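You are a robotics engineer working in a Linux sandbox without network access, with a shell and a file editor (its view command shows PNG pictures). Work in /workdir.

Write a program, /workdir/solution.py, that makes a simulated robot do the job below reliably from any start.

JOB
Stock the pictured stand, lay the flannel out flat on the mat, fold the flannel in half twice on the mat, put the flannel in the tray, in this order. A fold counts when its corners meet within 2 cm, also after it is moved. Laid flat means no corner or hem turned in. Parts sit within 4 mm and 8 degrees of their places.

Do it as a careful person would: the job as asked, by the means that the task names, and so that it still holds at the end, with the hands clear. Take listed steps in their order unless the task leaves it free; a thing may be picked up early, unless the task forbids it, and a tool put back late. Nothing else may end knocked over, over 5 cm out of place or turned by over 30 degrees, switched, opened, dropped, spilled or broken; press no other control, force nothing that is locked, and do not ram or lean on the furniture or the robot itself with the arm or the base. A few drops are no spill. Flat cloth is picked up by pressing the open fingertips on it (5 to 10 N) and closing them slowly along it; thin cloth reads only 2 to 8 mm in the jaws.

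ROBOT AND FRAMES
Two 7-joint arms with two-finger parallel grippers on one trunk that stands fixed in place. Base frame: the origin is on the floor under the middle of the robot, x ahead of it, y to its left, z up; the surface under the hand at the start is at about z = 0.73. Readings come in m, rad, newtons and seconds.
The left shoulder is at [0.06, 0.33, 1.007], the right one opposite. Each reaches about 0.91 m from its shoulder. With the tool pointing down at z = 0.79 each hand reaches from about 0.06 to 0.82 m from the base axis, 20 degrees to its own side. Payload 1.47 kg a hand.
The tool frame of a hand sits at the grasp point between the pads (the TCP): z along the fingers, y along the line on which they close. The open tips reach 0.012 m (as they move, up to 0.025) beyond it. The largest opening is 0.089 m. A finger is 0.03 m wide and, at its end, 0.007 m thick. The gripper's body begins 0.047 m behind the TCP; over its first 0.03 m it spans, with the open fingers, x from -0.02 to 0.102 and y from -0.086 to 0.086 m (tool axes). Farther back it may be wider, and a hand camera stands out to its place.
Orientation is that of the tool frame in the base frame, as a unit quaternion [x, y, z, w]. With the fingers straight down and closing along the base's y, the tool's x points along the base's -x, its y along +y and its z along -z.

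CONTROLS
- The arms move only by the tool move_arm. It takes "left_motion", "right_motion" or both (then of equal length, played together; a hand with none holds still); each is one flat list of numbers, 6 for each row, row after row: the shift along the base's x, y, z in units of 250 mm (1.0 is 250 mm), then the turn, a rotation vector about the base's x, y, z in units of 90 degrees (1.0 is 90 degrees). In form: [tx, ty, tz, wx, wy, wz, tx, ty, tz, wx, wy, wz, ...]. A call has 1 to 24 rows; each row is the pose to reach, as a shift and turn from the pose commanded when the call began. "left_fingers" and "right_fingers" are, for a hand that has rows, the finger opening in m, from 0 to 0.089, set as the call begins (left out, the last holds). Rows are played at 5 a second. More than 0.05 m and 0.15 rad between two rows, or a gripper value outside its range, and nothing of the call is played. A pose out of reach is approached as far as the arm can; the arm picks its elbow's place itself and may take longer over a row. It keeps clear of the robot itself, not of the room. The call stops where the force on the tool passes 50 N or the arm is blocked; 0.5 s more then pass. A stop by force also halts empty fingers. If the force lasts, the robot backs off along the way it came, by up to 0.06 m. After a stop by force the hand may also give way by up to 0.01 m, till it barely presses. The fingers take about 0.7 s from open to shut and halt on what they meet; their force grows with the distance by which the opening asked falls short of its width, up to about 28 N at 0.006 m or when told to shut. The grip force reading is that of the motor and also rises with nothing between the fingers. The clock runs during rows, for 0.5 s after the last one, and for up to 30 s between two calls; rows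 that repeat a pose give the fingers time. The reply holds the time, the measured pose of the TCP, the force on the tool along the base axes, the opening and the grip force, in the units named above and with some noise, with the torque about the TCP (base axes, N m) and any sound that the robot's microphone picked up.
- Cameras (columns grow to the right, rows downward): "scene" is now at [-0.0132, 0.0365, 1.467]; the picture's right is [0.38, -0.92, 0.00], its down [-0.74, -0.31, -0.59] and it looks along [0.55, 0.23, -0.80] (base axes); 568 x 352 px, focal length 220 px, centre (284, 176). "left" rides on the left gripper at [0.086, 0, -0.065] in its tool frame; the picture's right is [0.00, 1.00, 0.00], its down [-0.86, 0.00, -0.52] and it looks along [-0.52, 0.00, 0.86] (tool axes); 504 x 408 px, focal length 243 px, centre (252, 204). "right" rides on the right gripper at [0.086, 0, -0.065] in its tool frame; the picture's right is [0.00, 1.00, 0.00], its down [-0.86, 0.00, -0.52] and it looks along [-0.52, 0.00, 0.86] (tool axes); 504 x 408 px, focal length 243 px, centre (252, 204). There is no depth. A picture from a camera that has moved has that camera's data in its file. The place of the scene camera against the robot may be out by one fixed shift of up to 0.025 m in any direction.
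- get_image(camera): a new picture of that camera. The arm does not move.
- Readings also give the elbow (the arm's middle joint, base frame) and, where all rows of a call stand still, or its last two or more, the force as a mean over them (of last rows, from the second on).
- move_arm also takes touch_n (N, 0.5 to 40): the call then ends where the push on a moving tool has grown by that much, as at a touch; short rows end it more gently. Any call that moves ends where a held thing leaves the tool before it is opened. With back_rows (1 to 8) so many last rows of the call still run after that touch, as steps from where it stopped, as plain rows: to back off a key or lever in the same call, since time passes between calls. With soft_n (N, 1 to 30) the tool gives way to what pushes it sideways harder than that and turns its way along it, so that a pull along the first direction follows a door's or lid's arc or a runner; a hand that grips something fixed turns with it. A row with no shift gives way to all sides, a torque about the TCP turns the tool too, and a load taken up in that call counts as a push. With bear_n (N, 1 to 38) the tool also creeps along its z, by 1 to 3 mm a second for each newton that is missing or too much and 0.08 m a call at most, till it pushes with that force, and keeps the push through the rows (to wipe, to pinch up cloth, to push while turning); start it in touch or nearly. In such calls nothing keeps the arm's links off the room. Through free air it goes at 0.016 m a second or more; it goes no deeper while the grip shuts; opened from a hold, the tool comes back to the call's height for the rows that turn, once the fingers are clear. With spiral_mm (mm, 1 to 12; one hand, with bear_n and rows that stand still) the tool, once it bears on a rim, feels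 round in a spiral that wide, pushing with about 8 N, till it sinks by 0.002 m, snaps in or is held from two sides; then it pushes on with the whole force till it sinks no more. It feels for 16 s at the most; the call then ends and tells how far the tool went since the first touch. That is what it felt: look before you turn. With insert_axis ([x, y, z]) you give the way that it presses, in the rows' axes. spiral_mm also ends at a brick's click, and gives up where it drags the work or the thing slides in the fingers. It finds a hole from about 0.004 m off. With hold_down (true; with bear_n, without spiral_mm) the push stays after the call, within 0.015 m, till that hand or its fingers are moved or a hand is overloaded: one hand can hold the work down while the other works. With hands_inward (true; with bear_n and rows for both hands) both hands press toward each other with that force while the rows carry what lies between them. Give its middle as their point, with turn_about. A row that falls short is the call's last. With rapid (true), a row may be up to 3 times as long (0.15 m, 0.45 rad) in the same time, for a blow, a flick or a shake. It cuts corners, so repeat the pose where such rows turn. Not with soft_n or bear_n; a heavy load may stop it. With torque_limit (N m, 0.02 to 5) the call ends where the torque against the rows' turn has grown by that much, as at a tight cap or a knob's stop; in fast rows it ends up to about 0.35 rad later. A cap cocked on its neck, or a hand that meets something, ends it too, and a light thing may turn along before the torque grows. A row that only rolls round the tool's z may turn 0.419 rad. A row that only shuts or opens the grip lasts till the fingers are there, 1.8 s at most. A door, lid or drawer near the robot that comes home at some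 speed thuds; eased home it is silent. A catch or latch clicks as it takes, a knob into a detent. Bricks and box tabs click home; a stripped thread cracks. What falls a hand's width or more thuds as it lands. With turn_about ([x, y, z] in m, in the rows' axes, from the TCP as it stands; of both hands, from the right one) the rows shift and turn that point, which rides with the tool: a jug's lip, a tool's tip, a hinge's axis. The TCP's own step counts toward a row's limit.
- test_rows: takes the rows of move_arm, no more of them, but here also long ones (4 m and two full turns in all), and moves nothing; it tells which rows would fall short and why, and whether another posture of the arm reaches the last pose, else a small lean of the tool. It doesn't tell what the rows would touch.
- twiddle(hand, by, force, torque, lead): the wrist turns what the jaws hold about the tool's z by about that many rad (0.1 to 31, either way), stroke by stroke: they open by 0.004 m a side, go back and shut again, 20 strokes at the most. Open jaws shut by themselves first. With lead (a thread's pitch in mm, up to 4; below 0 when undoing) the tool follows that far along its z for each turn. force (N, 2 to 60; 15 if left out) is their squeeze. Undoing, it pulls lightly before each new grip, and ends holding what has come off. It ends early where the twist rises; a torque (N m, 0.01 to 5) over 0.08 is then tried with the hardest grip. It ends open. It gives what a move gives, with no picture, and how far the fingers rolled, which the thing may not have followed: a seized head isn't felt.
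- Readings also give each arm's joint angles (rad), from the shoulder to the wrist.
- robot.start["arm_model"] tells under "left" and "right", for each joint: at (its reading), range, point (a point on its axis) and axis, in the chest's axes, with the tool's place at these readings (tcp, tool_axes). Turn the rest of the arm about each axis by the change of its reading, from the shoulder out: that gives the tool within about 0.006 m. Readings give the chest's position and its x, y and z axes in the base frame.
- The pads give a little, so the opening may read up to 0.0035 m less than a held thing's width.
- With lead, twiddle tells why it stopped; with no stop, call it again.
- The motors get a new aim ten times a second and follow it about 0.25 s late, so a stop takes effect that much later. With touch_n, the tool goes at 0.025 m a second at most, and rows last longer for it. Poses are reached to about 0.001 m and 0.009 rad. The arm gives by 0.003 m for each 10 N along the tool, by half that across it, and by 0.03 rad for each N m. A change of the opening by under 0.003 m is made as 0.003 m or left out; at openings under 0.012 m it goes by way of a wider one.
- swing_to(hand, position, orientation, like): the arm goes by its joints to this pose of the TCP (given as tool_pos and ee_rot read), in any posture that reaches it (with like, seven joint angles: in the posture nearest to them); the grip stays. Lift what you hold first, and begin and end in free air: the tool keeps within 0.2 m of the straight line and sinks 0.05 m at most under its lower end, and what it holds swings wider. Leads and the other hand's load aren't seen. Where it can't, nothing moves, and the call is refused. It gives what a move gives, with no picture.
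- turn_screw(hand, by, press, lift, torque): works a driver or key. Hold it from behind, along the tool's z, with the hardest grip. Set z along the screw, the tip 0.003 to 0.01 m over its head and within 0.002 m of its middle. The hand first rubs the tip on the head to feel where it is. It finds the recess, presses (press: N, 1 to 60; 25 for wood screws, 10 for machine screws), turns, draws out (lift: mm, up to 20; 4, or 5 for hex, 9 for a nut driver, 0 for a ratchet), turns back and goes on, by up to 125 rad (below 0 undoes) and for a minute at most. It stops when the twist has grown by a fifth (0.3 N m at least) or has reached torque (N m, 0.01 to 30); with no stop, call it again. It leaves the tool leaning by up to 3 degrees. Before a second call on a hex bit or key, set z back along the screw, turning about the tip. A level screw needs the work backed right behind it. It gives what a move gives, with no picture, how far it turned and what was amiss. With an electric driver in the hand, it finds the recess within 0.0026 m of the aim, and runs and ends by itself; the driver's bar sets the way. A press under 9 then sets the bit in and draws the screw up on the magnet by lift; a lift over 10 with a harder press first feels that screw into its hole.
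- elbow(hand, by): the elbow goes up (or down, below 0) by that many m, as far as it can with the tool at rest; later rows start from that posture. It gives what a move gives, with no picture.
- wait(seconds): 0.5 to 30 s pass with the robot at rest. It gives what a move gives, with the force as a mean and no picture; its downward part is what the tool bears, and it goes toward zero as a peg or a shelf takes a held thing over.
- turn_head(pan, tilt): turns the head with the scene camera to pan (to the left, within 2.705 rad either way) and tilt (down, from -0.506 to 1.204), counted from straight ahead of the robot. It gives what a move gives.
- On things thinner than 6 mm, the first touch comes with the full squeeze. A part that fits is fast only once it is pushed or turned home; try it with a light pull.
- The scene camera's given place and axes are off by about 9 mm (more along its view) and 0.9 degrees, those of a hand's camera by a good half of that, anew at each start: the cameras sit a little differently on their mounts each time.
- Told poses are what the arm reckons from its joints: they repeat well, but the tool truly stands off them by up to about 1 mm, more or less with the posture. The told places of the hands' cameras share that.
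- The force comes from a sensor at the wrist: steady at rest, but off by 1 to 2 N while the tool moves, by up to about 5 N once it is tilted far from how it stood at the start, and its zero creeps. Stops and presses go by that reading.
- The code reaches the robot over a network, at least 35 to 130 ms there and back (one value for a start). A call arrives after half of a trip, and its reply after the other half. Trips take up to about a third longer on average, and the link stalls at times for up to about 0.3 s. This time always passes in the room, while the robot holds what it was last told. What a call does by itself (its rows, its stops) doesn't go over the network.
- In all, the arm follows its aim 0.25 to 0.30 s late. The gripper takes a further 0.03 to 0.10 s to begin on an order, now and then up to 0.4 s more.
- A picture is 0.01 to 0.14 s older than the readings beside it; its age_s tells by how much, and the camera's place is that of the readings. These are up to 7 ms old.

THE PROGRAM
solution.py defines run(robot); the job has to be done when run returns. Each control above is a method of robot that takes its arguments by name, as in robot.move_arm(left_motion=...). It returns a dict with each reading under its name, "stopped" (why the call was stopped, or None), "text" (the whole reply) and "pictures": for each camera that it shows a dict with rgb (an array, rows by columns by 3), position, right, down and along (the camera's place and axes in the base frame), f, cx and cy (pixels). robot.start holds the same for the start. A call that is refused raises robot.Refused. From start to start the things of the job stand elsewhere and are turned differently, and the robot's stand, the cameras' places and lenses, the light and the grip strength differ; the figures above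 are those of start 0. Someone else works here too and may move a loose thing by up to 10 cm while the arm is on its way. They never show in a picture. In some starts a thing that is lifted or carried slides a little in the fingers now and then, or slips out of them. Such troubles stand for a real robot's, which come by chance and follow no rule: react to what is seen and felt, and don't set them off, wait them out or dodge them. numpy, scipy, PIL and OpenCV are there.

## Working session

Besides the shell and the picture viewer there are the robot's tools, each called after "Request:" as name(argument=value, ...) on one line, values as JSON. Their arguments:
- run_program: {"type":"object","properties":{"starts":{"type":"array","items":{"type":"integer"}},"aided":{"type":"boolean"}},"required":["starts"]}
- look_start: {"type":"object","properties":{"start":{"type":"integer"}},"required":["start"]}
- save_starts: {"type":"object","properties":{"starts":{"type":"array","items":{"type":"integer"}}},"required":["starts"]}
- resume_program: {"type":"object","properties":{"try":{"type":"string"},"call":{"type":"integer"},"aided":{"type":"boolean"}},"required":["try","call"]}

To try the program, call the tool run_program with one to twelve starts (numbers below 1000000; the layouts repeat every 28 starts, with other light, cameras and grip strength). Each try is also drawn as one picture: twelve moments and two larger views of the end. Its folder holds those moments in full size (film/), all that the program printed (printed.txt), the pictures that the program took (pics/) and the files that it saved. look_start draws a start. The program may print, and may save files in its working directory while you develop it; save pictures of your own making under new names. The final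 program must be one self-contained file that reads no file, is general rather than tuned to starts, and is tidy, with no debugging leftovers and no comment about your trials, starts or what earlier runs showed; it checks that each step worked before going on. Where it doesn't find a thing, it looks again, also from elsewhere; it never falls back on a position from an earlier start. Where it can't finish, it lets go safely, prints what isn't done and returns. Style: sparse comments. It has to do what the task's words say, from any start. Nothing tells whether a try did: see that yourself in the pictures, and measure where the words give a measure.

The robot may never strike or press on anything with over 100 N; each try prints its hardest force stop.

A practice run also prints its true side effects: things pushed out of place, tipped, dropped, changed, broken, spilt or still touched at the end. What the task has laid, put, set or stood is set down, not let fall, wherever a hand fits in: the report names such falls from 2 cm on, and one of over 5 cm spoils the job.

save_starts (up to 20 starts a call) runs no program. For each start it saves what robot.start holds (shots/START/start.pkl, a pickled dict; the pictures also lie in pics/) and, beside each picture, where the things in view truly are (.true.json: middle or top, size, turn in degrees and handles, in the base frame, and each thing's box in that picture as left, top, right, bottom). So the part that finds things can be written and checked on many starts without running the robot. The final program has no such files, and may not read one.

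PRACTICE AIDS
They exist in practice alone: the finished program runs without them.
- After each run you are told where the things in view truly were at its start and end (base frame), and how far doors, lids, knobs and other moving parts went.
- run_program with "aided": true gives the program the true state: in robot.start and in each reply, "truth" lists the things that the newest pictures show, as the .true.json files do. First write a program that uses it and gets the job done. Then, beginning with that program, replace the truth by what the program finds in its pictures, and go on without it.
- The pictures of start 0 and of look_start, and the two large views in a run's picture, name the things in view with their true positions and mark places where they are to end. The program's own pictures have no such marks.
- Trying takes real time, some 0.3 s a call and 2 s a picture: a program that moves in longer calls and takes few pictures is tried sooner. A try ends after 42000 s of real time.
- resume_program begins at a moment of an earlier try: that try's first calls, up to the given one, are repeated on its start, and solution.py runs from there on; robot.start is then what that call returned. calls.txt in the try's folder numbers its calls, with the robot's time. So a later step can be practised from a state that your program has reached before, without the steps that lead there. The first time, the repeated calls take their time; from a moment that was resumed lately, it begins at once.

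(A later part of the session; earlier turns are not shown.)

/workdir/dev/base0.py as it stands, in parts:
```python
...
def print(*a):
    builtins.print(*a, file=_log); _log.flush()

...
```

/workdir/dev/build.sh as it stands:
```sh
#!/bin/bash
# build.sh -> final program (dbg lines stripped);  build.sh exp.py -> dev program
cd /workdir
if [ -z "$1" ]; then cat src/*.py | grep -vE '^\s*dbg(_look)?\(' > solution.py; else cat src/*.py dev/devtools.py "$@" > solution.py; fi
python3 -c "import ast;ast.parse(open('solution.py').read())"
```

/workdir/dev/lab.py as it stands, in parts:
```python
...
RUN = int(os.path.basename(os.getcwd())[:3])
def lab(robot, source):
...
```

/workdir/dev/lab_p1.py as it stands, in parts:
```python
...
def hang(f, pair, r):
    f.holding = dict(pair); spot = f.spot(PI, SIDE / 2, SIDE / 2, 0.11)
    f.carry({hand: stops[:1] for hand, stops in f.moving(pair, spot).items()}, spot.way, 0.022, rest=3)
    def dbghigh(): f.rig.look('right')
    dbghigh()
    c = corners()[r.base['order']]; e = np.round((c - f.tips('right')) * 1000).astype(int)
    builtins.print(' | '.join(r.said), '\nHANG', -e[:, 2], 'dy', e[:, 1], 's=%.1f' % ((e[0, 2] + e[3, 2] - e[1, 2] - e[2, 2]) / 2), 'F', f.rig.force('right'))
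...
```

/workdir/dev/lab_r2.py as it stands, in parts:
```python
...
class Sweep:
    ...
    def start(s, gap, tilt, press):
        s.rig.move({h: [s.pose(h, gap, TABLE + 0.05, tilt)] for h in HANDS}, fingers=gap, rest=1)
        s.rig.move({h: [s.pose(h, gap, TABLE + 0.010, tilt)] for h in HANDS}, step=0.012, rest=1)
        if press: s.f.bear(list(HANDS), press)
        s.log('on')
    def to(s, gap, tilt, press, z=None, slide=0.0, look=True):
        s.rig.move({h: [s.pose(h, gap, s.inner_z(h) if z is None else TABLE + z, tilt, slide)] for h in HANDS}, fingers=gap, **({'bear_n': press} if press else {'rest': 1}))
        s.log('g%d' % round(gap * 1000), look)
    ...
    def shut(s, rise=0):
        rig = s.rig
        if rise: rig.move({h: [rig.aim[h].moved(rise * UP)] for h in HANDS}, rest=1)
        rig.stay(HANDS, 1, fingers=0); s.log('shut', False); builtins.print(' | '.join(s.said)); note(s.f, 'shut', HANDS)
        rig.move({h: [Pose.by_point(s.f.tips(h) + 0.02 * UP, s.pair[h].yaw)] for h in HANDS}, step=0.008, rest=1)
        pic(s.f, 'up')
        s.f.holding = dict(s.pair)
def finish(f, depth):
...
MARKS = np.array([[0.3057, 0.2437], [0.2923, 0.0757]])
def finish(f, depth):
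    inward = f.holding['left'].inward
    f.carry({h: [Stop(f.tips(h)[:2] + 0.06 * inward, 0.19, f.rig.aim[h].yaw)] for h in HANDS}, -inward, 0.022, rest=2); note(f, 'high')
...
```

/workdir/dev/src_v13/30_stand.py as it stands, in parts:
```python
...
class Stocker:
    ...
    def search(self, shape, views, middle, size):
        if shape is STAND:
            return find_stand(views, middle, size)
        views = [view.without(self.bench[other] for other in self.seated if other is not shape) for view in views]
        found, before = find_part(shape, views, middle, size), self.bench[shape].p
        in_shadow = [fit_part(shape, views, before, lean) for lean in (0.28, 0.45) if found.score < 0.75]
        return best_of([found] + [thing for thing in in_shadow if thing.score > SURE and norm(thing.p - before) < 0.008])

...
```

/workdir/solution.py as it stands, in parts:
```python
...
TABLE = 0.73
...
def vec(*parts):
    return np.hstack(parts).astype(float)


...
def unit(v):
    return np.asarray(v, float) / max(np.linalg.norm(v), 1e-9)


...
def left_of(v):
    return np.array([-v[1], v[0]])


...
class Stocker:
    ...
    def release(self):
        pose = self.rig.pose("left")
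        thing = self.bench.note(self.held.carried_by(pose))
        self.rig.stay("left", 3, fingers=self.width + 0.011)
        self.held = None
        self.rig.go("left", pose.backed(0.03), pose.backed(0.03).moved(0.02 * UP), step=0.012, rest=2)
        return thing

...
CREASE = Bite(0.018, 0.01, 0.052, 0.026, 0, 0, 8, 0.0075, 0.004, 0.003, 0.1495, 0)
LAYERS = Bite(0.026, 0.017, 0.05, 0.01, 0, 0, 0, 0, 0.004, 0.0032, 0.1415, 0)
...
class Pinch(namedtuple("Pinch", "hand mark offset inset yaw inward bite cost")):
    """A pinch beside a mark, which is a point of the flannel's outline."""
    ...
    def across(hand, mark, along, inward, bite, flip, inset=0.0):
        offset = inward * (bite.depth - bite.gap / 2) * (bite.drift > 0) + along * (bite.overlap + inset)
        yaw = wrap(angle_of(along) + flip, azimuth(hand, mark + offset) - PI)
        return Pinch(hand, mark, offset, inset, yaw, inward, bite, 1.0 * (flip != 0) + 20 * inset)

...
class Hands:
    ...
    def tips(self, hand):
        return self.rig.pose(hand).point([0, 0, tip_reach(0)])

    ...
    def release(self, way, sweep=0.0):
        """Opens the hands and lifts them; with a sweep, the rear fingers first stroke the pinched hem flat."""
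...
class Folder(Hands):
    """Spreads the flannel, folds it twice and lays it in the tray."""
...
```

```bash
cd /workdir; cat > dev/par.py <<'EOF'
import re, glob, numpy as np
rows=[]
for run in ('062','072','078'):
    for d in sorted(glob.glob(f'runs/{run}_start*')):
        flat=f1=None; n=0
        for l in open(d+'/printed.txt'):
            if l.startswith('flat'): flat=l; n+=1
            if l.startswith('fold1'): f1=l
            if l.startswith('fold2'):
                o=re.search(r' ([0-3]{4}) o',flat); z=re.findall(r' z(\S+)',flat)[-1]
                m=re.search(r'A(\d+) x(\S+) y(\S+) z(\S+)',l)
                g=re.findall(r' g([\d.]+)',l); h=re.search(r'hang(\S+)',l)
                p=re.search(r'(\d+,\d+ f\S+ )?P\S+ far\S+ near\S+',f1)
                if m:
                    x=np.array(eval(m[2])); s=x[0]+x[3]-x[1]-x[2]
                    rows.append((int(o[1][0])%2,s,d[5:],n,o[1],z,p and p[0],g,h and h[1],m[0]))
                else: rows.append((int(o[1][0])%2,-99,d[5:],n,o[1],z,p and p[0],g,None,''))
for r in sorted(rows): print(*r)
EOF
python3 dev/par.py; grep -E '^flat' runs/060_start421/printed.txt | tail -2
```

```text
0 -99 072_start511 1 2301 1,1,5,8 173,343 f.963 P8,15 far7,-4 near9,-7 ['3.2'] None 
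0 -48 072_start523 10 2301 1,13,8,9 170,345 f.969 P5,12 far4,2 near10,-7 ['3.6', '3.6'] 135,158,157,133 A42 x-18,0,-5,-35 y-14,0,-3,-22 z5,6,4,1
0 -42 062_start462 2 2103 6,9,10,1 P10,13 far0,-11 near0,-10 ['3.5', '3.5'] 130,156,152,131 A34 x-18,0,-6,-30 y-17,0,2,-16 z9,7,2,2
0 -22 072_start518 4 2103 3,8,13,1 171,344 f.979 P6,11 far4,0 near4,-10 ['4.1', '4.8'] 121,129,129,111 A25 x-1,0,-3,-24 y1,0,5,-5 z8,6,2,5
0 -21 078_start546 4 2103 5,12,8,1 169,342 f.987 P7,15 far0,-1 near15,-2 ['4.3', '5.7'] 139,145,144,125 A23 x-2,0,-4,-23 y-1,0,1,-4 z11,4,2,2
0 -18 062_start448 3 2301 1,1,14,5 P6,9 far1,-9 near0,0 ['3.7', '4.4'] 139,145,145,134 A19 x-3,0,-2,-17 y-8,0,-3,-8 z4,4,2,1
0 -18 072_start515 10 2103 6,22,8,1 171,342 f.982 P8,9 far1,-7 near1,-8 ['3.9', '4.7'] 124,134,135,125 A19 x-4,0,-4,-18 y-5,0,-2,-6 z15,1,1,4
0 -17 062_start449 2 2103 3,10,10,1 P4,9 far-4,-8 near-1,3 ['3.8', '4.6'] 134,143,145,136 A15 x-6,0,-3,-14 y-4,0,-1,-4 z8,4,3,1
0 -17 078_start537 3 2301 1,1,12,1 173,346 f.979 P3,5 far5,-2 near2,-2 ['3.5', '4.4'] 137,144,142,131 A21 x-2,0,-5,-20 y-3,0,-1,-5 z6,4,3,3
0 -16 072_start531 3 2301 1,1,1,1 172,344 f.973 P2,9 far-2,-9 near2,-1 ['3.6', '4.4'] 136,144,145,137 A18 x-4,0,-4,-16 y-4,0,0,-6 z6,5,2,1
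0 -9 062_start473 8 0123 14,7,12,1 P10,15 far5,-10 near1,-10 ['4.6', '4.9'] 134,134,137,128 A24 x5,0,-3,-17 y-5,0,-5,-11 z12,1,1,5
0 -9 072_start507 2 2103 5,10,10,4 172,341 f.974 P7,8 far1,-4 near2,-3 ['4.5', '4.8'] 132,139,139,132 A14 x-1,0,-5,-13 y-2,0,-1,-1 z9,5,2,1
0 -7 062_start453 3 2301 1,1,10,1 P4,6 far6,-2 near2,-3 ['3.6', '4.4'] 121,125,124,119 A14 x3,0,-1,-11 y-4,0,0,-3 z7,6,4,4
0 -7 078_start536 5 2103 3,1,13,5 170,344 f.971 P9,10 far0,-10 near-3,-8 ['3.2', '4.7'] 103,107,108,108 A13 x-1,0,-2,-8 y-10,0,1,-6 z10,7,3,1
1 -99 078_start554 3 3012 1,6,15,1 172,340 f.965 P9,12 far-8,-5 near-9,-8 ['2.4'] None 
1 -99 078_start557 5 3210 8,3,1,11 172,344 f.977 P9,11 far-3,-2 near-1,-8 ['4.3', '2.7'] None 
1 -45 078_start544 6 3210 1,10,1,1 170,342 f.983 P4,13 far-4,-1 near-5,-12 ['3.6', '3.6'] 134,158,154,136 A34 x-20,0,-5,-30 y-10,0,11,-12 z1,1,1,1
1 -40 072_start529 3 1230 3,1,19,1 171,344 f.971 P4,14 far-3,-2 near-4,-13 ['3.7', '4.3'] 119,141,140,123 A29 x-17,0,1,-22 y-3,0,12,-5 z7,7,4,1
1 -38 072_start504 3 3012 1,6,17,1 170,341 f.985 P7,11 far-11,1 near-6,-3 ['3.9', '4.4'] 123,145,145,134 A20 x-19,0,-1,-20 y0,0,7,0 z7,4,2,2
1 -34 062_start450 5 3210 4,11,12,1 P9,11 far-7,1 near-2,-9 ['3.6', '4.1'] 130,148,147,136 A21 x-18,0,-4,-20 y-3,0,5,-6 z12,2,1,2
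1 -26 072_start519 4 3210 1,8,1,1 170,340 f.974 P11,11 far-9,6 near-4,-10 ['3.6', '4.3'] 119,136,132,128 A17 x-12,0,-2,-16 y5,0,7,-2 z5,1,1,1
1 -25 072_start526 4 3210 8,10,1,1 171,342 f.982 P5,11 far-6,-1 near-5,-2 ['3.6', '3.9'] 131,147,142,139 A20 x-13,0,-2,-14 y-8,0,4,-5 z12,2,1,1
1 -23 072_start513 2 3012 2,10,15,1 169,346 f.970 P9,12 far-9,-2 near-7,-10 ['3.6', '4.4'] 129,143,141,134 A17 x-12,0,-5,-16 y-1,0,5,-6 z8,5,4,4
1 -20 062_start452 7 3012 1,12,10,6 P7,14 far-6,-1 near-9,-8 ['4.0', '4.4'] 131,144,141,136 A18 x-8,0,-6,-18 y-1,0,5,-4 z8,2,2,1
1 -16 078_start540 5 3210 4,10,1,1 170,344 f.984 P7,8 far-5,-1 near-2,-8 ['3.5', '4.3'] 123,133,133,129 A13 x-6,0,0,-10 y1,0,4,-1 z13,3,2,1
1 -15 072_start506 3 3012 1,13,16,1 171,341 f.992 P9,11 far-9,1 near-5,-10 ['3.6', '4.7'] 133,145,143,140 A11 x-8,0,-3,-10 y1,0,7,-2 z6,1,1,1
1 -12 062_start460 2 3012 2,12,12,1 P7,9 far-6,1 near-8,-4 ['4.0', '4.8'] 138,145,143,140 A11 x-5,0,-4,-11 y0,0,6,-1 z8,3,3,1
1 -12 078_start545 4 3012 1,11,12,2 172,340 f.991 P5,11 far-4,-2 near-4,-10 ['3.7', '4.7'] 134,142,144,140 A11 x-4,0,1,-7 y-2,0,2,-5 z5,3,1,1
flat 2.2 g2.9 g2.9 curl14.6shear0.7c3[-10,0,14]b5 o0.99  z12,15,1,14 >0 t=247
flat 0.9 g2.9 g2.9 curl3.5shear1.7c0[-1,1,1]b6 o0.98  z1,1,9,5 >1 t=321
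```

```bash
cd /workdir
cat > dev/lab_r2_run.py <<'EOF'
def hard(s, press=20, tilt=0.02):
    s.start(s.depth + 0.012, tilt, press)
    for g in np.linspace(s.depth + 0.012, 0.012, 6)[1:]: s.to(g, tilt, press)
    s.shut()
PLAN = {79: (hard, 0.036)}
def run(robot):
    rig, bench = lab(robot, '072_start507'); f = Folder(bench); bench.lowest = TABLE + 0.13
    C, D = f.tips('left')[:2], f.tips('right')[:2]; a = unit(D - C)
    f.holding = {'left': Pinch.across('left', C, a, left_of(a), CREASE, 0), 'right': Pinch.across('right', D, -a, left_of(a), LAYERS, 0)}
    f.release(vec(-1, 0))
    how, depth = PLAN[RUN]
    builtins.print(how.__name__, depth)
    s = Sweep(f, MARKS, depth); how(s); finish(f, depth)
EOF
cat dev/lab.py; tail -25 dev/lab_r2.py | head -3; dev/build.sh dev/lab.py dev/lab_r2.py dev/lab_r2_run.py; grep -c "^def run" solution.py; grep -n "^RUN" solution.py
```

```text
import re, glob
RUN = int(os.path.basename(os.getcwd())[:3])
def lab(robot, source):
    rig = Rig(Spy(robot)); bench = Bench(rig)
    t = open('/workdir/runs/%s/log.txt' % source).read()
    for h, x in zip(HANDS, re.findall(r"array\((\[[^]]*\])\)", t[t.index('wall'):].split('\n')[0])): rig.mount[h] = np.array(eval(x))
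    T = {}
    for f in sorted(glob.glob('/workdir/runs/%s/p*.pkl' % source)): T.update(pickle.load(open(f, 'rb'))['truth'])
    def th(shape, t, dy=0): return Thing(shape, np.array(t.get('centre', t.get('top')), float), turned(np.radians(t['yaw'] + dy)))
    bench.note(th(MAT, T['mat'], 90)); bench.note(th(TRAY, T['tray'])); bench.note(th(LEAFLET, T['leaflet'], 90))
    bench.note(th(BOARD, T['polishing board'], 90)); bench.note(th(STAND, T['polishing stand']))
    bench.wall = bench[MAT].p[1] + 0.6
    print('wall', 0.6, rig.mount)
    return rig, bench
def corners(): return np.array(TRUTH['flannel']['own_corners'])
def snap(rig, tag, hands=HANDS):
    def call():
        for h in hands: rig.look(h)
    call.__code__ = call.__code__.replace(co_name='dbg' + tag)
    call()
    out = []
    for h in hands:
        q = rig.pose(h); tips = q.point([0, 0, tip_reach(rig.gap(h))])
        out.append('%s %s F%.1f Mx%.2f g%.1f' % (h[0], np.round((tips - TABLE * UP) * 1000, 1), rig.force(h)[2], q.rot.inv().apply(rig.now[h + '_moment'])[0], rig.gap(h) * 1000))
    print('%-7s' % tag, 't%.0f' % rig.now['t'], ' | '.join(out), cloth_truth()[10:])
def shift(rig, v, hands=HANDS, **o):
    return rig.move({h: [rig.aim[h].moved(np.asarray(v, float))] for h in hands}, **o)
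    along([(0.12, 0.19), (L + 0.08, 0.19)], rest=2); note(f, 'high')
    path = trailing(L, 0.08, 0.0035)
    along(path[1:2], 0.02, rest=2); along(path[2:], 0.024)
2
2373:RUN = int(os.path.basename(os.getcwd())[:3])
```

Request:
resume_program(try="072_start507", call=348, aided=true)

```text
start 507: the program ran to its end; ended at 582 s after 23 calls; force stops 1, the hardest at 58 N; side effects: purple cloth is still touched; picture: runs/079_start507/film.png
truly, at the start (base frame, m): polishing stand middle [0.585, 0.549, 0.751], turned 44.0 degrees; wax tin middle [0.429, 0.473, 0.756], turned -113.0 degrees; buffing block middle [0.282, 0.49, 0.759], turned 106.0 degrees; wax tin lid middle [0.31, 0.637, 0.745], turned 153.0 degrees; flannel middle [0.464, 0.219, 0.754], its own corners [[0.339, 0.212, 0.735], [0.4, 0.179, 0.731], [0.556, 0.175, 0.731], [0.456, 0.347, 0.731]], 21% lying open; mat top [0.45, 0.195, 0.73], turned -90.0 degrees; cloth tray top [0.372, -0.139, 0.734], turned -96.0 degrees; leaflet middle [0.692, 0.118, 0.863], turned -96.0 degrees; polishing board middle [0.441, 0.546, 0.735], turned -87.0 degrees; tray middle [0.372, -0.139, 0.741], turned -96.0 degrees
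truly, at the end (base frame, m): polishing stand middle [0.553, 0.569, 0.751], turned 67.0 degrees; buffing block middle [0.557, 0.578, 0.767], turned 67.0 degrees; rouge bar middle [0.58, 0.632, 0.775], turned 68.0 degrees; wax tin lid middle [0.531, 0.518, 0.779], turned 160.0 degrees; flannel middle [0.394, 0.147, 0.852], its own corners [[0.39, 0.067, 0.772], [0.395, 0.072, 0.771], [0.417, 0.069, 0.792], [0.373, 0.077, 0.773]], 7% lying open; mat top [0.45, 0.195, 0.73], turned -90.0 degrees; cloth tray top [0.372, -0.148, 0.734], turned -93.0 degrees; tray middle [0.372, -0.148, 0.741], turned -93.0 degrees; leaflet middle [0.731, 0.118, 0.863], turned -90.0 degrees; polishing board middle [0.442, 0.546, 0.735], turned -87.0 degrees
hard 0.036
on: 280/-0.7 337/0.7 F15 | g41: 282/-0.0 331/0.7 F20 | g34: 287/-0.2 329/0.2 F19 | g26: 297/-0.2 333/0.5 F20 | g19: 307/2.5 333/3.3 F5 | g12: 314/3.1 333/3.6 F17 | shut: 317/3.8 331/4.1 F16
shut  g6.3,8.1 x [ -3   0  -6 -14] y [-2  0 -1 -1] z [8 4 2 1] A14
high  g3.6,5.7 hang [128 149 149 148] y [-1  0 -4  6]
```

```bash
cd /workdir
python3 - <<'EOF'
s=open('dev/lab_r2_run.py').read()
s=s.replace("PLAN = {79: (hard, 0.036)}","""def lowarc(s):
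    d = s.depth
    s.start(d + 0.008, 0.04, 3)
    for g, z in ((d - 0.003, 0.006), (d - 0.009, 0.013), (d - 0.016, 0.014), (0.016, 0.011), (0.010, 0.007)): s.to(g, 0.04, 0, z)
    s.shut()
PLAN = {80: (lowarc, 0.038)}""")
open('dev/lab_r2_run.py','w').write(s)
EOF
dev/build.sh dev/lab.py dev/lab_r2.py dev/lab_r2_run.py
```

```text
(no output)
```

Request:
resume_program(try="072_start507", call=348, aided=true)

```text
start 507: the program ran to its end; ended at 583 s after 24 calls; force stops 0; side effects: purple cloth is still touched; picture: runs/080_start507/film.png
truly, at the start (base frame, m): polishing stand middle [0.585, 0.549, 0.751], turned 44.0 degrees; wax tin middle [0.429, 0.473, 0.756], turned -113.0 degrees; buffing block middle [0.282, 0.49, 0.759], turned 106.0 degrees; wax tin lid middle [0.31, 0.637, 0.745], turned 153.0 degrees; flannel middle [0.464, 0.219, 0.754], its own corners [[0.339, 0.212, 0.735], [0.4, 0.179, 0.731], [0.556, 0.175, 0.731], [0.456, 0.347, 0.731]], 21% lying open; mat top [0.45, 0.195, 0.73], turned -90.0 degrees; cloth tray top [0.372, -0.139, 0.734], turned -96.0 degrees; leaflet middle [0.692, 0.118, 0.863], turned -96.0 degrees; polishing board middle [0.441, 0.546, 0.735], turned -87.0 degrees; tray middle [0.372, -0.139, 0.741], turned -96.0 degrees
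truly, at the end (base frame, m): polishing stand middle [0.553, 0.569, 0.751], turned 67.0 degrees; buffing block middle [0.557, 0.578, 0.767], turned 67.0 degrees; rouge bar middle [0.58, 0.632, 0.775], turned 68.0 degrees; wax tin lid middle [0.531, 0.518, 0.779], turned 160.0 degrees; flannel middle [0.393, 0.171, 0.839], its own corners [[0.397, 0.17, 0.731], [0.403, 0.174, 0.731], [0.414, 0.075, 0.784], [0.379, 0.085, 0.766]], 8% lying open; mat top [0.45, 0.195, 0.73], turned -90.0 degrees; cloth tray top [0.372, -0.148, 0.734], turned -93.0 degrees; tray middle [0.372, -0.148, 0.741], turned -93.0 degrees; leaflet middle [0.731, 0.118, 0.863], turned -90.0 degrees; polishing board middle [0.442, 0.546, 0.735], turned -87.0 degrees
lowarc 0.038
on: 284/2.4 335/4.4 F3 | g35: 293/3.7 333/5.3 F1 | g29: 299/12.0 335/13.5 F0 | g22: 306/12.9 334/13.9 F0 | g16: 313/10.5 334/11.4 F2 | g10: 317/8.5 336/9.3 F5 | shut: 317/8.8 336/9.6 F6
shut  g7.5,12.3 x [ -5   0  -5 -14] y [-3  0 -2 -3] z [9 5 2 1] A15
high  g3.6,11.7 hang [134 189 189 154] y [-99   0  -4 -88]
```

```bash
cd /workdir; cat dev/q4.py; for s in 511 523 529 515; do echo "== $s"; grep -E '^(flat|fold|stow)' runs/072_start$s/printed.txt | cut -c1-150; done
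```

```text
import sys; sys.path.insert(0,'/workdir/dev')
from lib import *
ims=[];lab=[]
for s in sys.argv[4:]:
    d='/workdir/runs/%s_start%s'%(sys.argv[1],s)
    P=sorted(load(d+'/p*_view_of.pkl'),key=lambda p:int(p['file'].split('/p')[-1].split('_')[0]))
    for p in P:
        if p['by'][1] in ('_frun','run') and 'Clearer' not in str(p['by']):
            ims.append((np.clip(p['rgb']/255.*1.1,0,1)**0.8*255).astype(np.uint8)); lab.append(s+' '+p['file'].split('/p')[-1][:3])
print(len(ims)); show(ims,int(sys.argv[2]),float(sys.argv[3]),lab)
== 511
flat 3.303 g1.9 g2.9 u3.6/s2.8/b5,4 c5.7 c0.2  2301 o0.99 z1,1,5,8 >1 t=459
fold1 g2.4,2.4 173,343 f.963 P8,15 far7,-4 near9,-7 z3,1,1,11 >2 t=513
fold2 g3.2 190,318 f.855 P7,15 far6,-3 near9,-6 z3,1,1,11 >0 t=552
flat TOP 0.221 g2.9 g2.9 u35.5/s1.4/b1,6  3210 o0.90 z9,6,16,1 >0 t=622
flat -0.12 g11.5 g5.1 u34.9/s0.2/b-1,6  3210 o0.91 z9,7,5,1 >0 t=690
flat 1.103 g2.9 g1.9 u12.9/s8.3/b2,16  2301 o0.97 z1,2,4,1 >0 t=768
flat 2.621 g2.9 g2.9 u23.9/s1.5/b24,3  3210 o0.99 z5,13,9,1 >0 t=835
flat 1.030 g2.4 g1.6 u120.4/s6.1/b16,19  2301 o0.66 z1,22,3,1 >0 t=912
flat 3.323 g2.9 g3.2 u67.0/s19.7/b11,15  1230 o0.80 z1,1,2,63 >0 t=986
flat 5.0 g2.9 u36.8/s7.5/b35,14  1230 o0.94 z6,1,2,25 >0 t=1016
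flat 3.523 g2.9 g2.9 u40.1/s0.7/b31,8  1230 o0.96 z11,1,2,6 >0 t=1082
flat 1.501 g2.9 g2.4 u9.3/s0.6/b12,12  2103 o1.00 z8,21,6,1 >0 t=1157
flat 2.903 g3.2 g2.9 u2.3/s1.5/b5,10 c6.1 c0.0  2301 o0.99 z1,5,7,1 >1 t=1240
== 523
flat 6.0 g2.4 u256.3/s11.7/b5,24  3002 o0.33 z3,5,5,1 >0 t=450
flat 2.802 g2.4 g8.8 u200.7/s12.1/b-6,10  1201 o0.41 z6,1,16,6 >0 t=520
flat 1.502 g2.4 g3.2 u196.3/s27.4/b-9,8  1201 o0.42 z6,1,12,6 >0 t=580
flat TOP 3.801 g2.7 g3.2 u33.9/s7.5/b2,6  2103 o0.88 z9,8,24,1 >0 t=649
flat 0.601 g4.0 g3.6 u35.3/s0.8/b1,6  2103 o0.89 z9,25,9,1 >0 t=716
flat 1.301 g3.6 g4.8 u32.4/s1.1/b2,6  2103 o0.90 z9,25,11,1 >0 t=775
flat 1.001 g4.0 g11.2 u32.8/s1.5/b1,6  2103 o0.91 z9,26,14,1 >0 t=837
flat 0.201 g4.4 g4.8 u31.6/s1.7/b1,6  2103 o0.91 z9,26,12,1 >0 t=898
flat 1.001 g3.6 g3.6 u28.9/s0.2/b6,7  2103 o0.90 z9,18,13,1 >0 t=966
flat 1.803 g2.7 g2.7 u0.4/s0.3/b2,6 c7.8 c7.2  2301 o1.00 z1,13,8,9 >1 t=1053
fold1 g2.4,2.4 170,345 f.969 P5,12 far4,2 near10,-7 z2,1,1,3 >2 t=1107
fold2 g3.6 g3.6 hang135,158,157,133 172,186 f.931 A42 x-18,0,-5,-35 y-14,0,-3,-22 z5,6,4,1 >3 t=1170
flat TOP 1.533 g12.0 g2.7 u153.6/s73.4/b9,11  0321 o0.62 z26,3,9,1 >0 t=1272
== 529
flat 2.103 g1.9 g3.1 u32.5/s2.3/b6,16  2301 o0.93 z11,18,1,6 >0 t=357
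flat 1.401 g2.8 g2.8 u3.7/s1.9/b5,5 c8.4  2103 o0.98 z16,7,7,1 >0 t=428
flat 0.823 g2.8 g2.8 u4.5/s6.9/b5,4 c2.2 c6.1  1230 o0.99 z3,1,19,1 >1 t=513
fold1 g2.5,2.5 171,344 f.971 P4,14 far-3,-2 near-4,-13 z7,7,1,1 >2 t=565
fold2 g3.7 g4.3 hang119,141,140,123 173,184 f.942 A29 x-17,0,1,-22 y-3,0,12,-5 z7,7,4,1 >3 t=630
flat TOP 0.432 g4.7 g2.8 u291.2/s47.7/b30,20  0112 o0.19 z1,1,1,21 >0 t=698
flat TOP 4.021 g2.8 g3.7 u251.6/s38.6/b14,39  1122 o0.27 z2,2,1,1 >0 t=770
flat 3.332 g3.7 u253.6/s3.8/b22,34  0122 o0.26 z53,2,1,1 >0 t=810
flat TOP 3.632 g4.0 u249.0/s0.3/b21,39  0122 o0.29 z44,2,1,1 >0 t=843
flat TOP 3.302 g2.8 g0.0 g2.5 u265.6/s0.3/b27,13  1331 o0.32 z9,3,3,9 >0 t=924
flat 5.931 g2.8 g5.9 u262.0/s27.1/b25,32  2311 o0.37 z1,1,15,15 >0 t=1010
flat TOP 2.912 g2.5 g2.8 u252.8/s16.8/b21,3  P35,57 far0,0 near0,0 z26,26,1,1 >0 t=1064
flat TOP 4.221 g4.7 g3.7 u240.4/s7.0/b4,12  3211 o0.40 z1,1,5,5 >0 t=1111
flat 1.912 g3.1 g2.8 u231.7/s3.2/b10,8  3201 o0.35 z1,1,1,11 >0 t=1172
== 515
flat 5.7 u270.8/s0.2/b5,14  3012 o0.19 z5,15,1,1 >0 t=369
flat 5.7 g3.5 u267.7/s12.6/b7,3  3002 o0.20 z3,1,1,1 >0 t=414
flat 2.403 g2.7 g2.7 u62.2/s24.3/b-5,10  2301 o0.80 z1,8,9,1 >0 t=492
flat 0.612 g12.1 g2.7 u32.7/s0.3/b2,4  3210 o0.90 z1,3,8,16 >0 t=563
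flat -0.21 g12.9 g11.3 u33.0/s1.0/b-1,4  3210 o0.89 z1,6,31,9 >0 t=620
flat 1.003 g10.9 g3.1 u13.7/s1.2/b3,21  2301 o0.97 z1,17,5,1 >0 t=692
flat 3.403 g2.7 g2.7 u11.9/s1.8/b0,19  2301 o1.00 z1,16,6,1 >0 t=766
flat 3.601 g3.1 g10.9 u9.4/s3.3/b14,6  2103 o0.99 z7,25,7,1 >0 t=836
flat 2.403 g3.1 g2.7 u11.4/s2.4/b0,21  2301 o0.99 z1,18,8,1 >0 t=904
flat 3.201 g2.7 g2.7 u2.3/s2.3/b3,4 c4.6 c7.7  2103 o0.98 z6,22,8,1 >1 t=989
fold1 g2.3,2.3 171,342 f.982 P8,9 far1,-7 near1,-8 z7,1,2,1 >2 t=1042
fold2 g3.9 g4.7 hang124,134,135,125 172,176 f.970 A19 x-4,0,-4,-18 y-5,0,-2,-6 z15,1,1,4 >3 t=1107
stow d37 g2.7,3.9 171,174 f.963 A20 x-16,0,-3,-16 y-8,0,-3,-8 z13,3,2,4 >4 t=1185
stow d32 g3.9,4.3 hang131,149,151,151 174,173 f.977 A25 x-18,0,-3,-5 y-16,0,-19,-17 z18,11,11,8 >5 t=1247
```

```bash
cd /workdir; for r in 060 062 072 078; do grep -h '^plan' runs/${r}_start*/log.txt | python3 -c "
import sys,re
for l in sys.stdin:
    y=re.findall(r'\]\), (?:np.float64\()?(-?[\d.]+)\)',l); print(l.split()[1], y, end=' | ')
"; echo; done
```

```text
0.01 ['-3.2', '-0.06'] | 0.01 ['-1.57', '-4.71'] | 0.01 ['-1.65', '-4.79'] | 0.0 ['-3.14', '0.0'] | 0.0 ['-1.59', '-4.73'] | 0.0 ['-1.62', '-4.76'] | 0.0 ['-3.15', '-0.01'] | 0.0 ['-1.56', '-4.7'] | 0.0 ['-1.66', '-4.8'] | 0.0 ['-3.15', '-0.01'] | 0.0 ['-1.58', '-4.72'] | 0.04 ['-1.55', '-4.69'] | 0.0 ['-3.22', '-0.07'] | 0.0 ['-1.59', '-4.73'] | 0.0 ['-1.66', '-4.8'] | 0.0 ['-3.22', '-0.08'] | 0.01 ['-1.58', '-4.73'] | 0.01 ['-1.65', '-4.79'] | 0.34 ['-3.15', '-0.01'] | 0.0 ['-1.57', '-4.71'] | 0.0 ['-1.59', '-4.74'] | 0.0 ['-1.57', '-4.71'] | 0.49 ['-3.11', '0.03'] | 0.07 ['-1.6', '-4.74'] | 0.0 ['-1.6', '-4.75'] | 0.0 ['-3.13', '0.01'] | 0.0 ['-1.58', '-4.72'] | 0.0 ['-1.61', '-4.75'] | 0.66 ['-3.15', '-0.01'] | 0.01 ['-1.57', '-4.71'] | 0.01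 ['-1.69', '-4.83'] | 0.0 ['-3.16', '-0.02'] | 0.0 ['-1.58', '-4.72'] | 0.0 ['-1.59', '-4.73'] | 0.0 ['-3.15', '-0.01'] | 0.0 ['-1.57', '-4.71'] | 0.0 ['-1.66', '-4.8'] | 
1.01 ['-1.58', '-1.58'] | 0.01 ['-1.56', '-4.7'] | 0.01 ['-1.61', '-4.75'] | 1.0 ['-1.57', '-1.57'] | 0.0 ['-1.58', '-4.72'] | 0.0 ['-1.62', '-4.77'] | 1.0 ['-1.56', '-1.56'] | 0.0 ['-1.61', '-4.75'] | 0.0 ['-1.64', '-4.78'] | 1.08 ['-1.56', '-1.56'] | 0.04 ['-1.58', '-4.72'] | 0.01 ['-1.66', '-4.81'] | 1.0 ['-1.55', '-1.55'] | 0.0 ['-1.57', '-4.71'] | 0.35 ['-1.71', '-4.85'] | 1.0 ['-1.57', '-1.57'] | 0.0 ['-1.57', '-4.71'] | 0.0 ['-1.59', '-4.74'] | 1.42 ['-1.62', '-1.62'] | 0.07 ['-1.58', '-4.72'] | 0.0 ['-1.63', '-4.77'] | 1.34 ['-1.57', '-1.57'] | 0.01 ['-1.57', '-4.71'] | 0.0 ['-1.65', '-4.79'] | 
1.01 ['-1.67', '-1.67'] | 0.01 ['-1.57', '-4.71'] | 0.01 ['-1.7', '-4.84'] | 1.0 ['-1.56', '-1.56'] | 0.0 ['-1.57', '-4.71'] | 0.0 ['-1.61', '-4.76'] | 1.12 ['-1.57', '-1.57'] | 0.0 ['-1.58', '-4.72'] | 0.0 ['-1.67', '-4.82'] | 1.28 ['-1.46', '-1.46'] | 0.04 ['-1.58', '-4.73'] | 1.28 ['-1.6', '-1.6'] | 1.07 ['-1.58', '-1.58'] | 1.07 ['-1.57', '-1.57'] | 0.0 ['-1.59', '-4.73'] | 0.11 ['-1.71', '-4.85'] | 1.48 ['-1.57', '-1.57'] | 0.07 ['-1.57', '-4.71'] | 0.56 ['-1.69', '-4.83'] | 0.0 ['-1.63', '-4.77'] | 1.4 ['-1.62', '-1.62'] | 0.04 ['-1.58', '-4.73'] | 5.68 ['-1.78', '-1.78'] | 1.4 ['-1.69', '-4.84'] | 1.0 ['-1.55', '-1.55'] | 0.0 ['-1.59', '-4.74'] | 0.45 ['-1.71', '-4.85'] | 1.5 ['-1.58', '-1.58'] | 0.19 ['-1.59', '-4.73'] | 1.34 ['-1.57', '-1.57'] | 0.0 ['-1.58', '-4.72'] | 0.0 ['-1.64', '-4.78'] | 1.0 ['-1.59', '-1.59'] | 0.01 ['-1.62', '-4.76'] | 1.13 ['-1.6', '-1.6'] | 0.01 ['-1.54', '-4.68'] | 0.44 ['-1.69', '-4.83'] | 
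1.09 ['-1.58', '-1.58'] | 0.07 ['-1.56', '-4.7'] | 8.27 ['-1.82', '-1.82'] | 10.09 ['-1.9', '-1.9'] | 11.32 ['-1.98', '-1.98'] | 1.0 ['-1.58', '-1.58'] | 0.0 ['-1.57', '-4.71'] | 0.0 ['-1.66', '-4.8'] | 0.04 ['-1.48', '-4.62'] | 1.0 ['-1.61', '-1.61'] | 0.01 ['-1.57', '-4.71'] | 0.43 ['-1.71', '-4.86'] | 0.01 ['-1.54', '-4.68'] | 0.01 ['-1.58', '-4.73'] | 0.01 ['-1.6', '-4.75'] | 0.01 ['-1.61', '-4.75'] | 1.07 ['-1.57', '-1.57'] | 1.0 ['-1.55', '-1.55'] | 1.0 ['-1.57', '-1.57'] | 0.01 ['-1.61', '-4.75'] | 0.0 ['-1.64', '-4.78'] | 0.6 ['-1.62', '-4.76'] | 1.2 ['-1.59', '-4.73'] | 1.03 ['-1.57', '-1.57'] | 0.0 ['-1.58', '-4.72'] | 0.0 ['-1.62', '-4.76'] | 0.0 ['-1.58', '-4.72'] | 0.0 ['-1.58', '-4.72'] | 0.0 ['-1.58', '-4.72'] | 1.4 ['-1.62', '-1.62'] | 0.04 ['-1.56', '-4.7'] | 0.04 ['-1.62', '-4.76'] | 0.29 ['-1.68', '-4.82'] | 0.0 ['-1.65', '-4.79'] | 1.34 ['-1.51', '-1.51'] | 0.0 ['-1.56', '-4.7'] | 1.0 ['-1.59', '-1.59'] | 0.01 ['-1.59', '-4.74'] | 
```

```bash
cd /workdir; python3 dev/q4.py 072 5 0.75 529; grep -E '^(choose|draw|near|pinch|stretched|STEP)' runs/072_start529/log.txt | tail -62 | cut -c1-230
```

```text
20
pinch True ['left'] [0.0047]
near right None c0[-4, 19, 1]
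near right [1.9954 2.7146] c2[3, -1, 1]
pinch True ['right'] [0.0028]
STEP lay the flannel out flat -> 0 t=698
choose 4.02 [('right', array([0.3867, 0.1091]), np.float64(-3.98), False, 'c2[20, 49, 21]'), ('left', array([0.267 , 0.2208]), np.float64(-1.2), False, 'c1[54, -68, 1]')]
near right [-1.3839  5.7411] c2[22, 43, 21]
pinch True ['right'] [0.0028]
near left None c1[55, -70, 1]
pinch True ['left'] [0.0037]
stretched 0.14569561189519933 0.177068996635721 0.0037 0.0015
STEP lay the flannel out flat -> 0 t=770
choose 3.39 [('left', array([0.3855, 0.1992]), np.float64(-2.79), np.True_, 'c3[-52, 50, 38]'), ('right', array([0.2308, 0.1422]), np.float64(-2.92), np.True_, 'c2[0, 3, 1]')]
near left [-3.3322  1.6348] c3[-49, 48, 38]
pinch True ['left'] [0.0037]
near right None c2[124, -11, 6]
STEP lay the flannel out flat -> 0 t=810
choose 3.63 [('left', array([0.4522, 0.2349]), np.float64(-2.41), False, 'c3[-64, 22, 29]'), ('right', array([0.3425, 0.1217]), np.float64(-2.42), False, 'c2[-1, 2, 1]')]
near left [-1.0221  0.3143] c3[-63, 22, 29]
pinch True ['left'] [0.004]
near right None c2[115, 24, 5]
STEP lay the flannel out flat -> 0 t=843
choose 3.38 [('left', array([0.5205, 0.283 ]), np.float64(-1.94), False, 'c0[-56, 39, 44]'), ('right', array([0.4533, 0.1338]), np.float64(-2.04), False, 'c2[-2, 2, 1]')]
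near left [-1.2755  0.9973] c0[-54, 38, 44]
pinch True ['left'] [0.0028]
near right None c2[73, 31, 1]
near right None c2[35, 1, 1]
pinch True ['right'] [0.0]
near right None c2[36, -2, 1]
pinch True ['right'] [0.0025]
STEP lay the flannel out flat -> 0 t=924
choose 5.96 [('left', array([0.3043, 0.1477]), np.float64(-3.3), np.True_, 'c3[36, -3, 3]'), ('right', array([0.5971, 0.1255]), np.float64(-2.9), np.True_, 'c1[21, 55, 9]')]
near left None c3[36, -3, 3]
pinch True ['left'] [0.0028]
near right None c1[20, 54, 9]
near right None c1[31, 35, 9]
pinch True ['right'] [0.0059]
stretched 0.2449325024494085 0.3046380454904861 0.0025 0.0037
STEP lay the flannel out flat -> 0 t=1010
choose 2.92 [('right', array([0.2681, 0.0097]), np.float64(-1.98), False, 'c1[0, 10, 15]'), ('left', array([0.4155, 0.196 ]), np.float64(-2.53), False, 'c2[-1, 0, 1]')]
near right [-2.9545  2.3834] c1[3, 8, 15]
pinch True ['right'] [0.0025]
near left [0.361  1.3105] c2[-2, -1, 1]
pinch True ['left'] [0.0028]
STEP lay the flannel out flat -> 0 t=1064
choose 4.27 [('left', array([0.5591, 0.3648]), np.float64(-1.85), False, 'c2[-35, -26, 26]'), ('right', array([0.4739, 0.0618]), np.float64(-2.28), False, 'c1[-37, 4, 1]')]
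near left None c2[-35, -26, 26]
near left [3.6124 3.7833] c2[-29, -3, 26]
pinch True ['left'] [0.0047]
near right [-1.4931  4.5491] c1[-37, 3, 1]
pinch True ['right'] [0.0037]
STEP lay the flannel out flat -> 0 t=1111
choose 1.95 [('right', array([0.4402, 0.0607]), np.float64(-4.42), np.True_, 'c1[2, 2, 5]'), ('left', array([0.4224, 0.3736]), np.float64(-1.57), np.True_, 'c2[1, -1, 1]')]
near right [-2.1368 10.8672] c1[4, -9, 5]
pinch True ['right'] [0.0031]
near left [1.6909 0.4103] c2[-1, -1, 1]
pinch True ['left'] [0.0028]
STEP lay the flannel out flat -> 0 t=1172
choose 3.10 [('left', array([0.4226, 0.3748]), np.float64(-1.52), False, 'c2[0, -4, 1]'), ('right', array([0.4285, 0.081 ]), np.float64(-4.79), False, 'c0[-3, -3, 1]')]
near left [ 1.0102 -4.3948] c2[-1, 1, 1]
pinch True ['left'] [0.0028]
near right [-4.7343  0.1745] c0[1, -3, 1]
```

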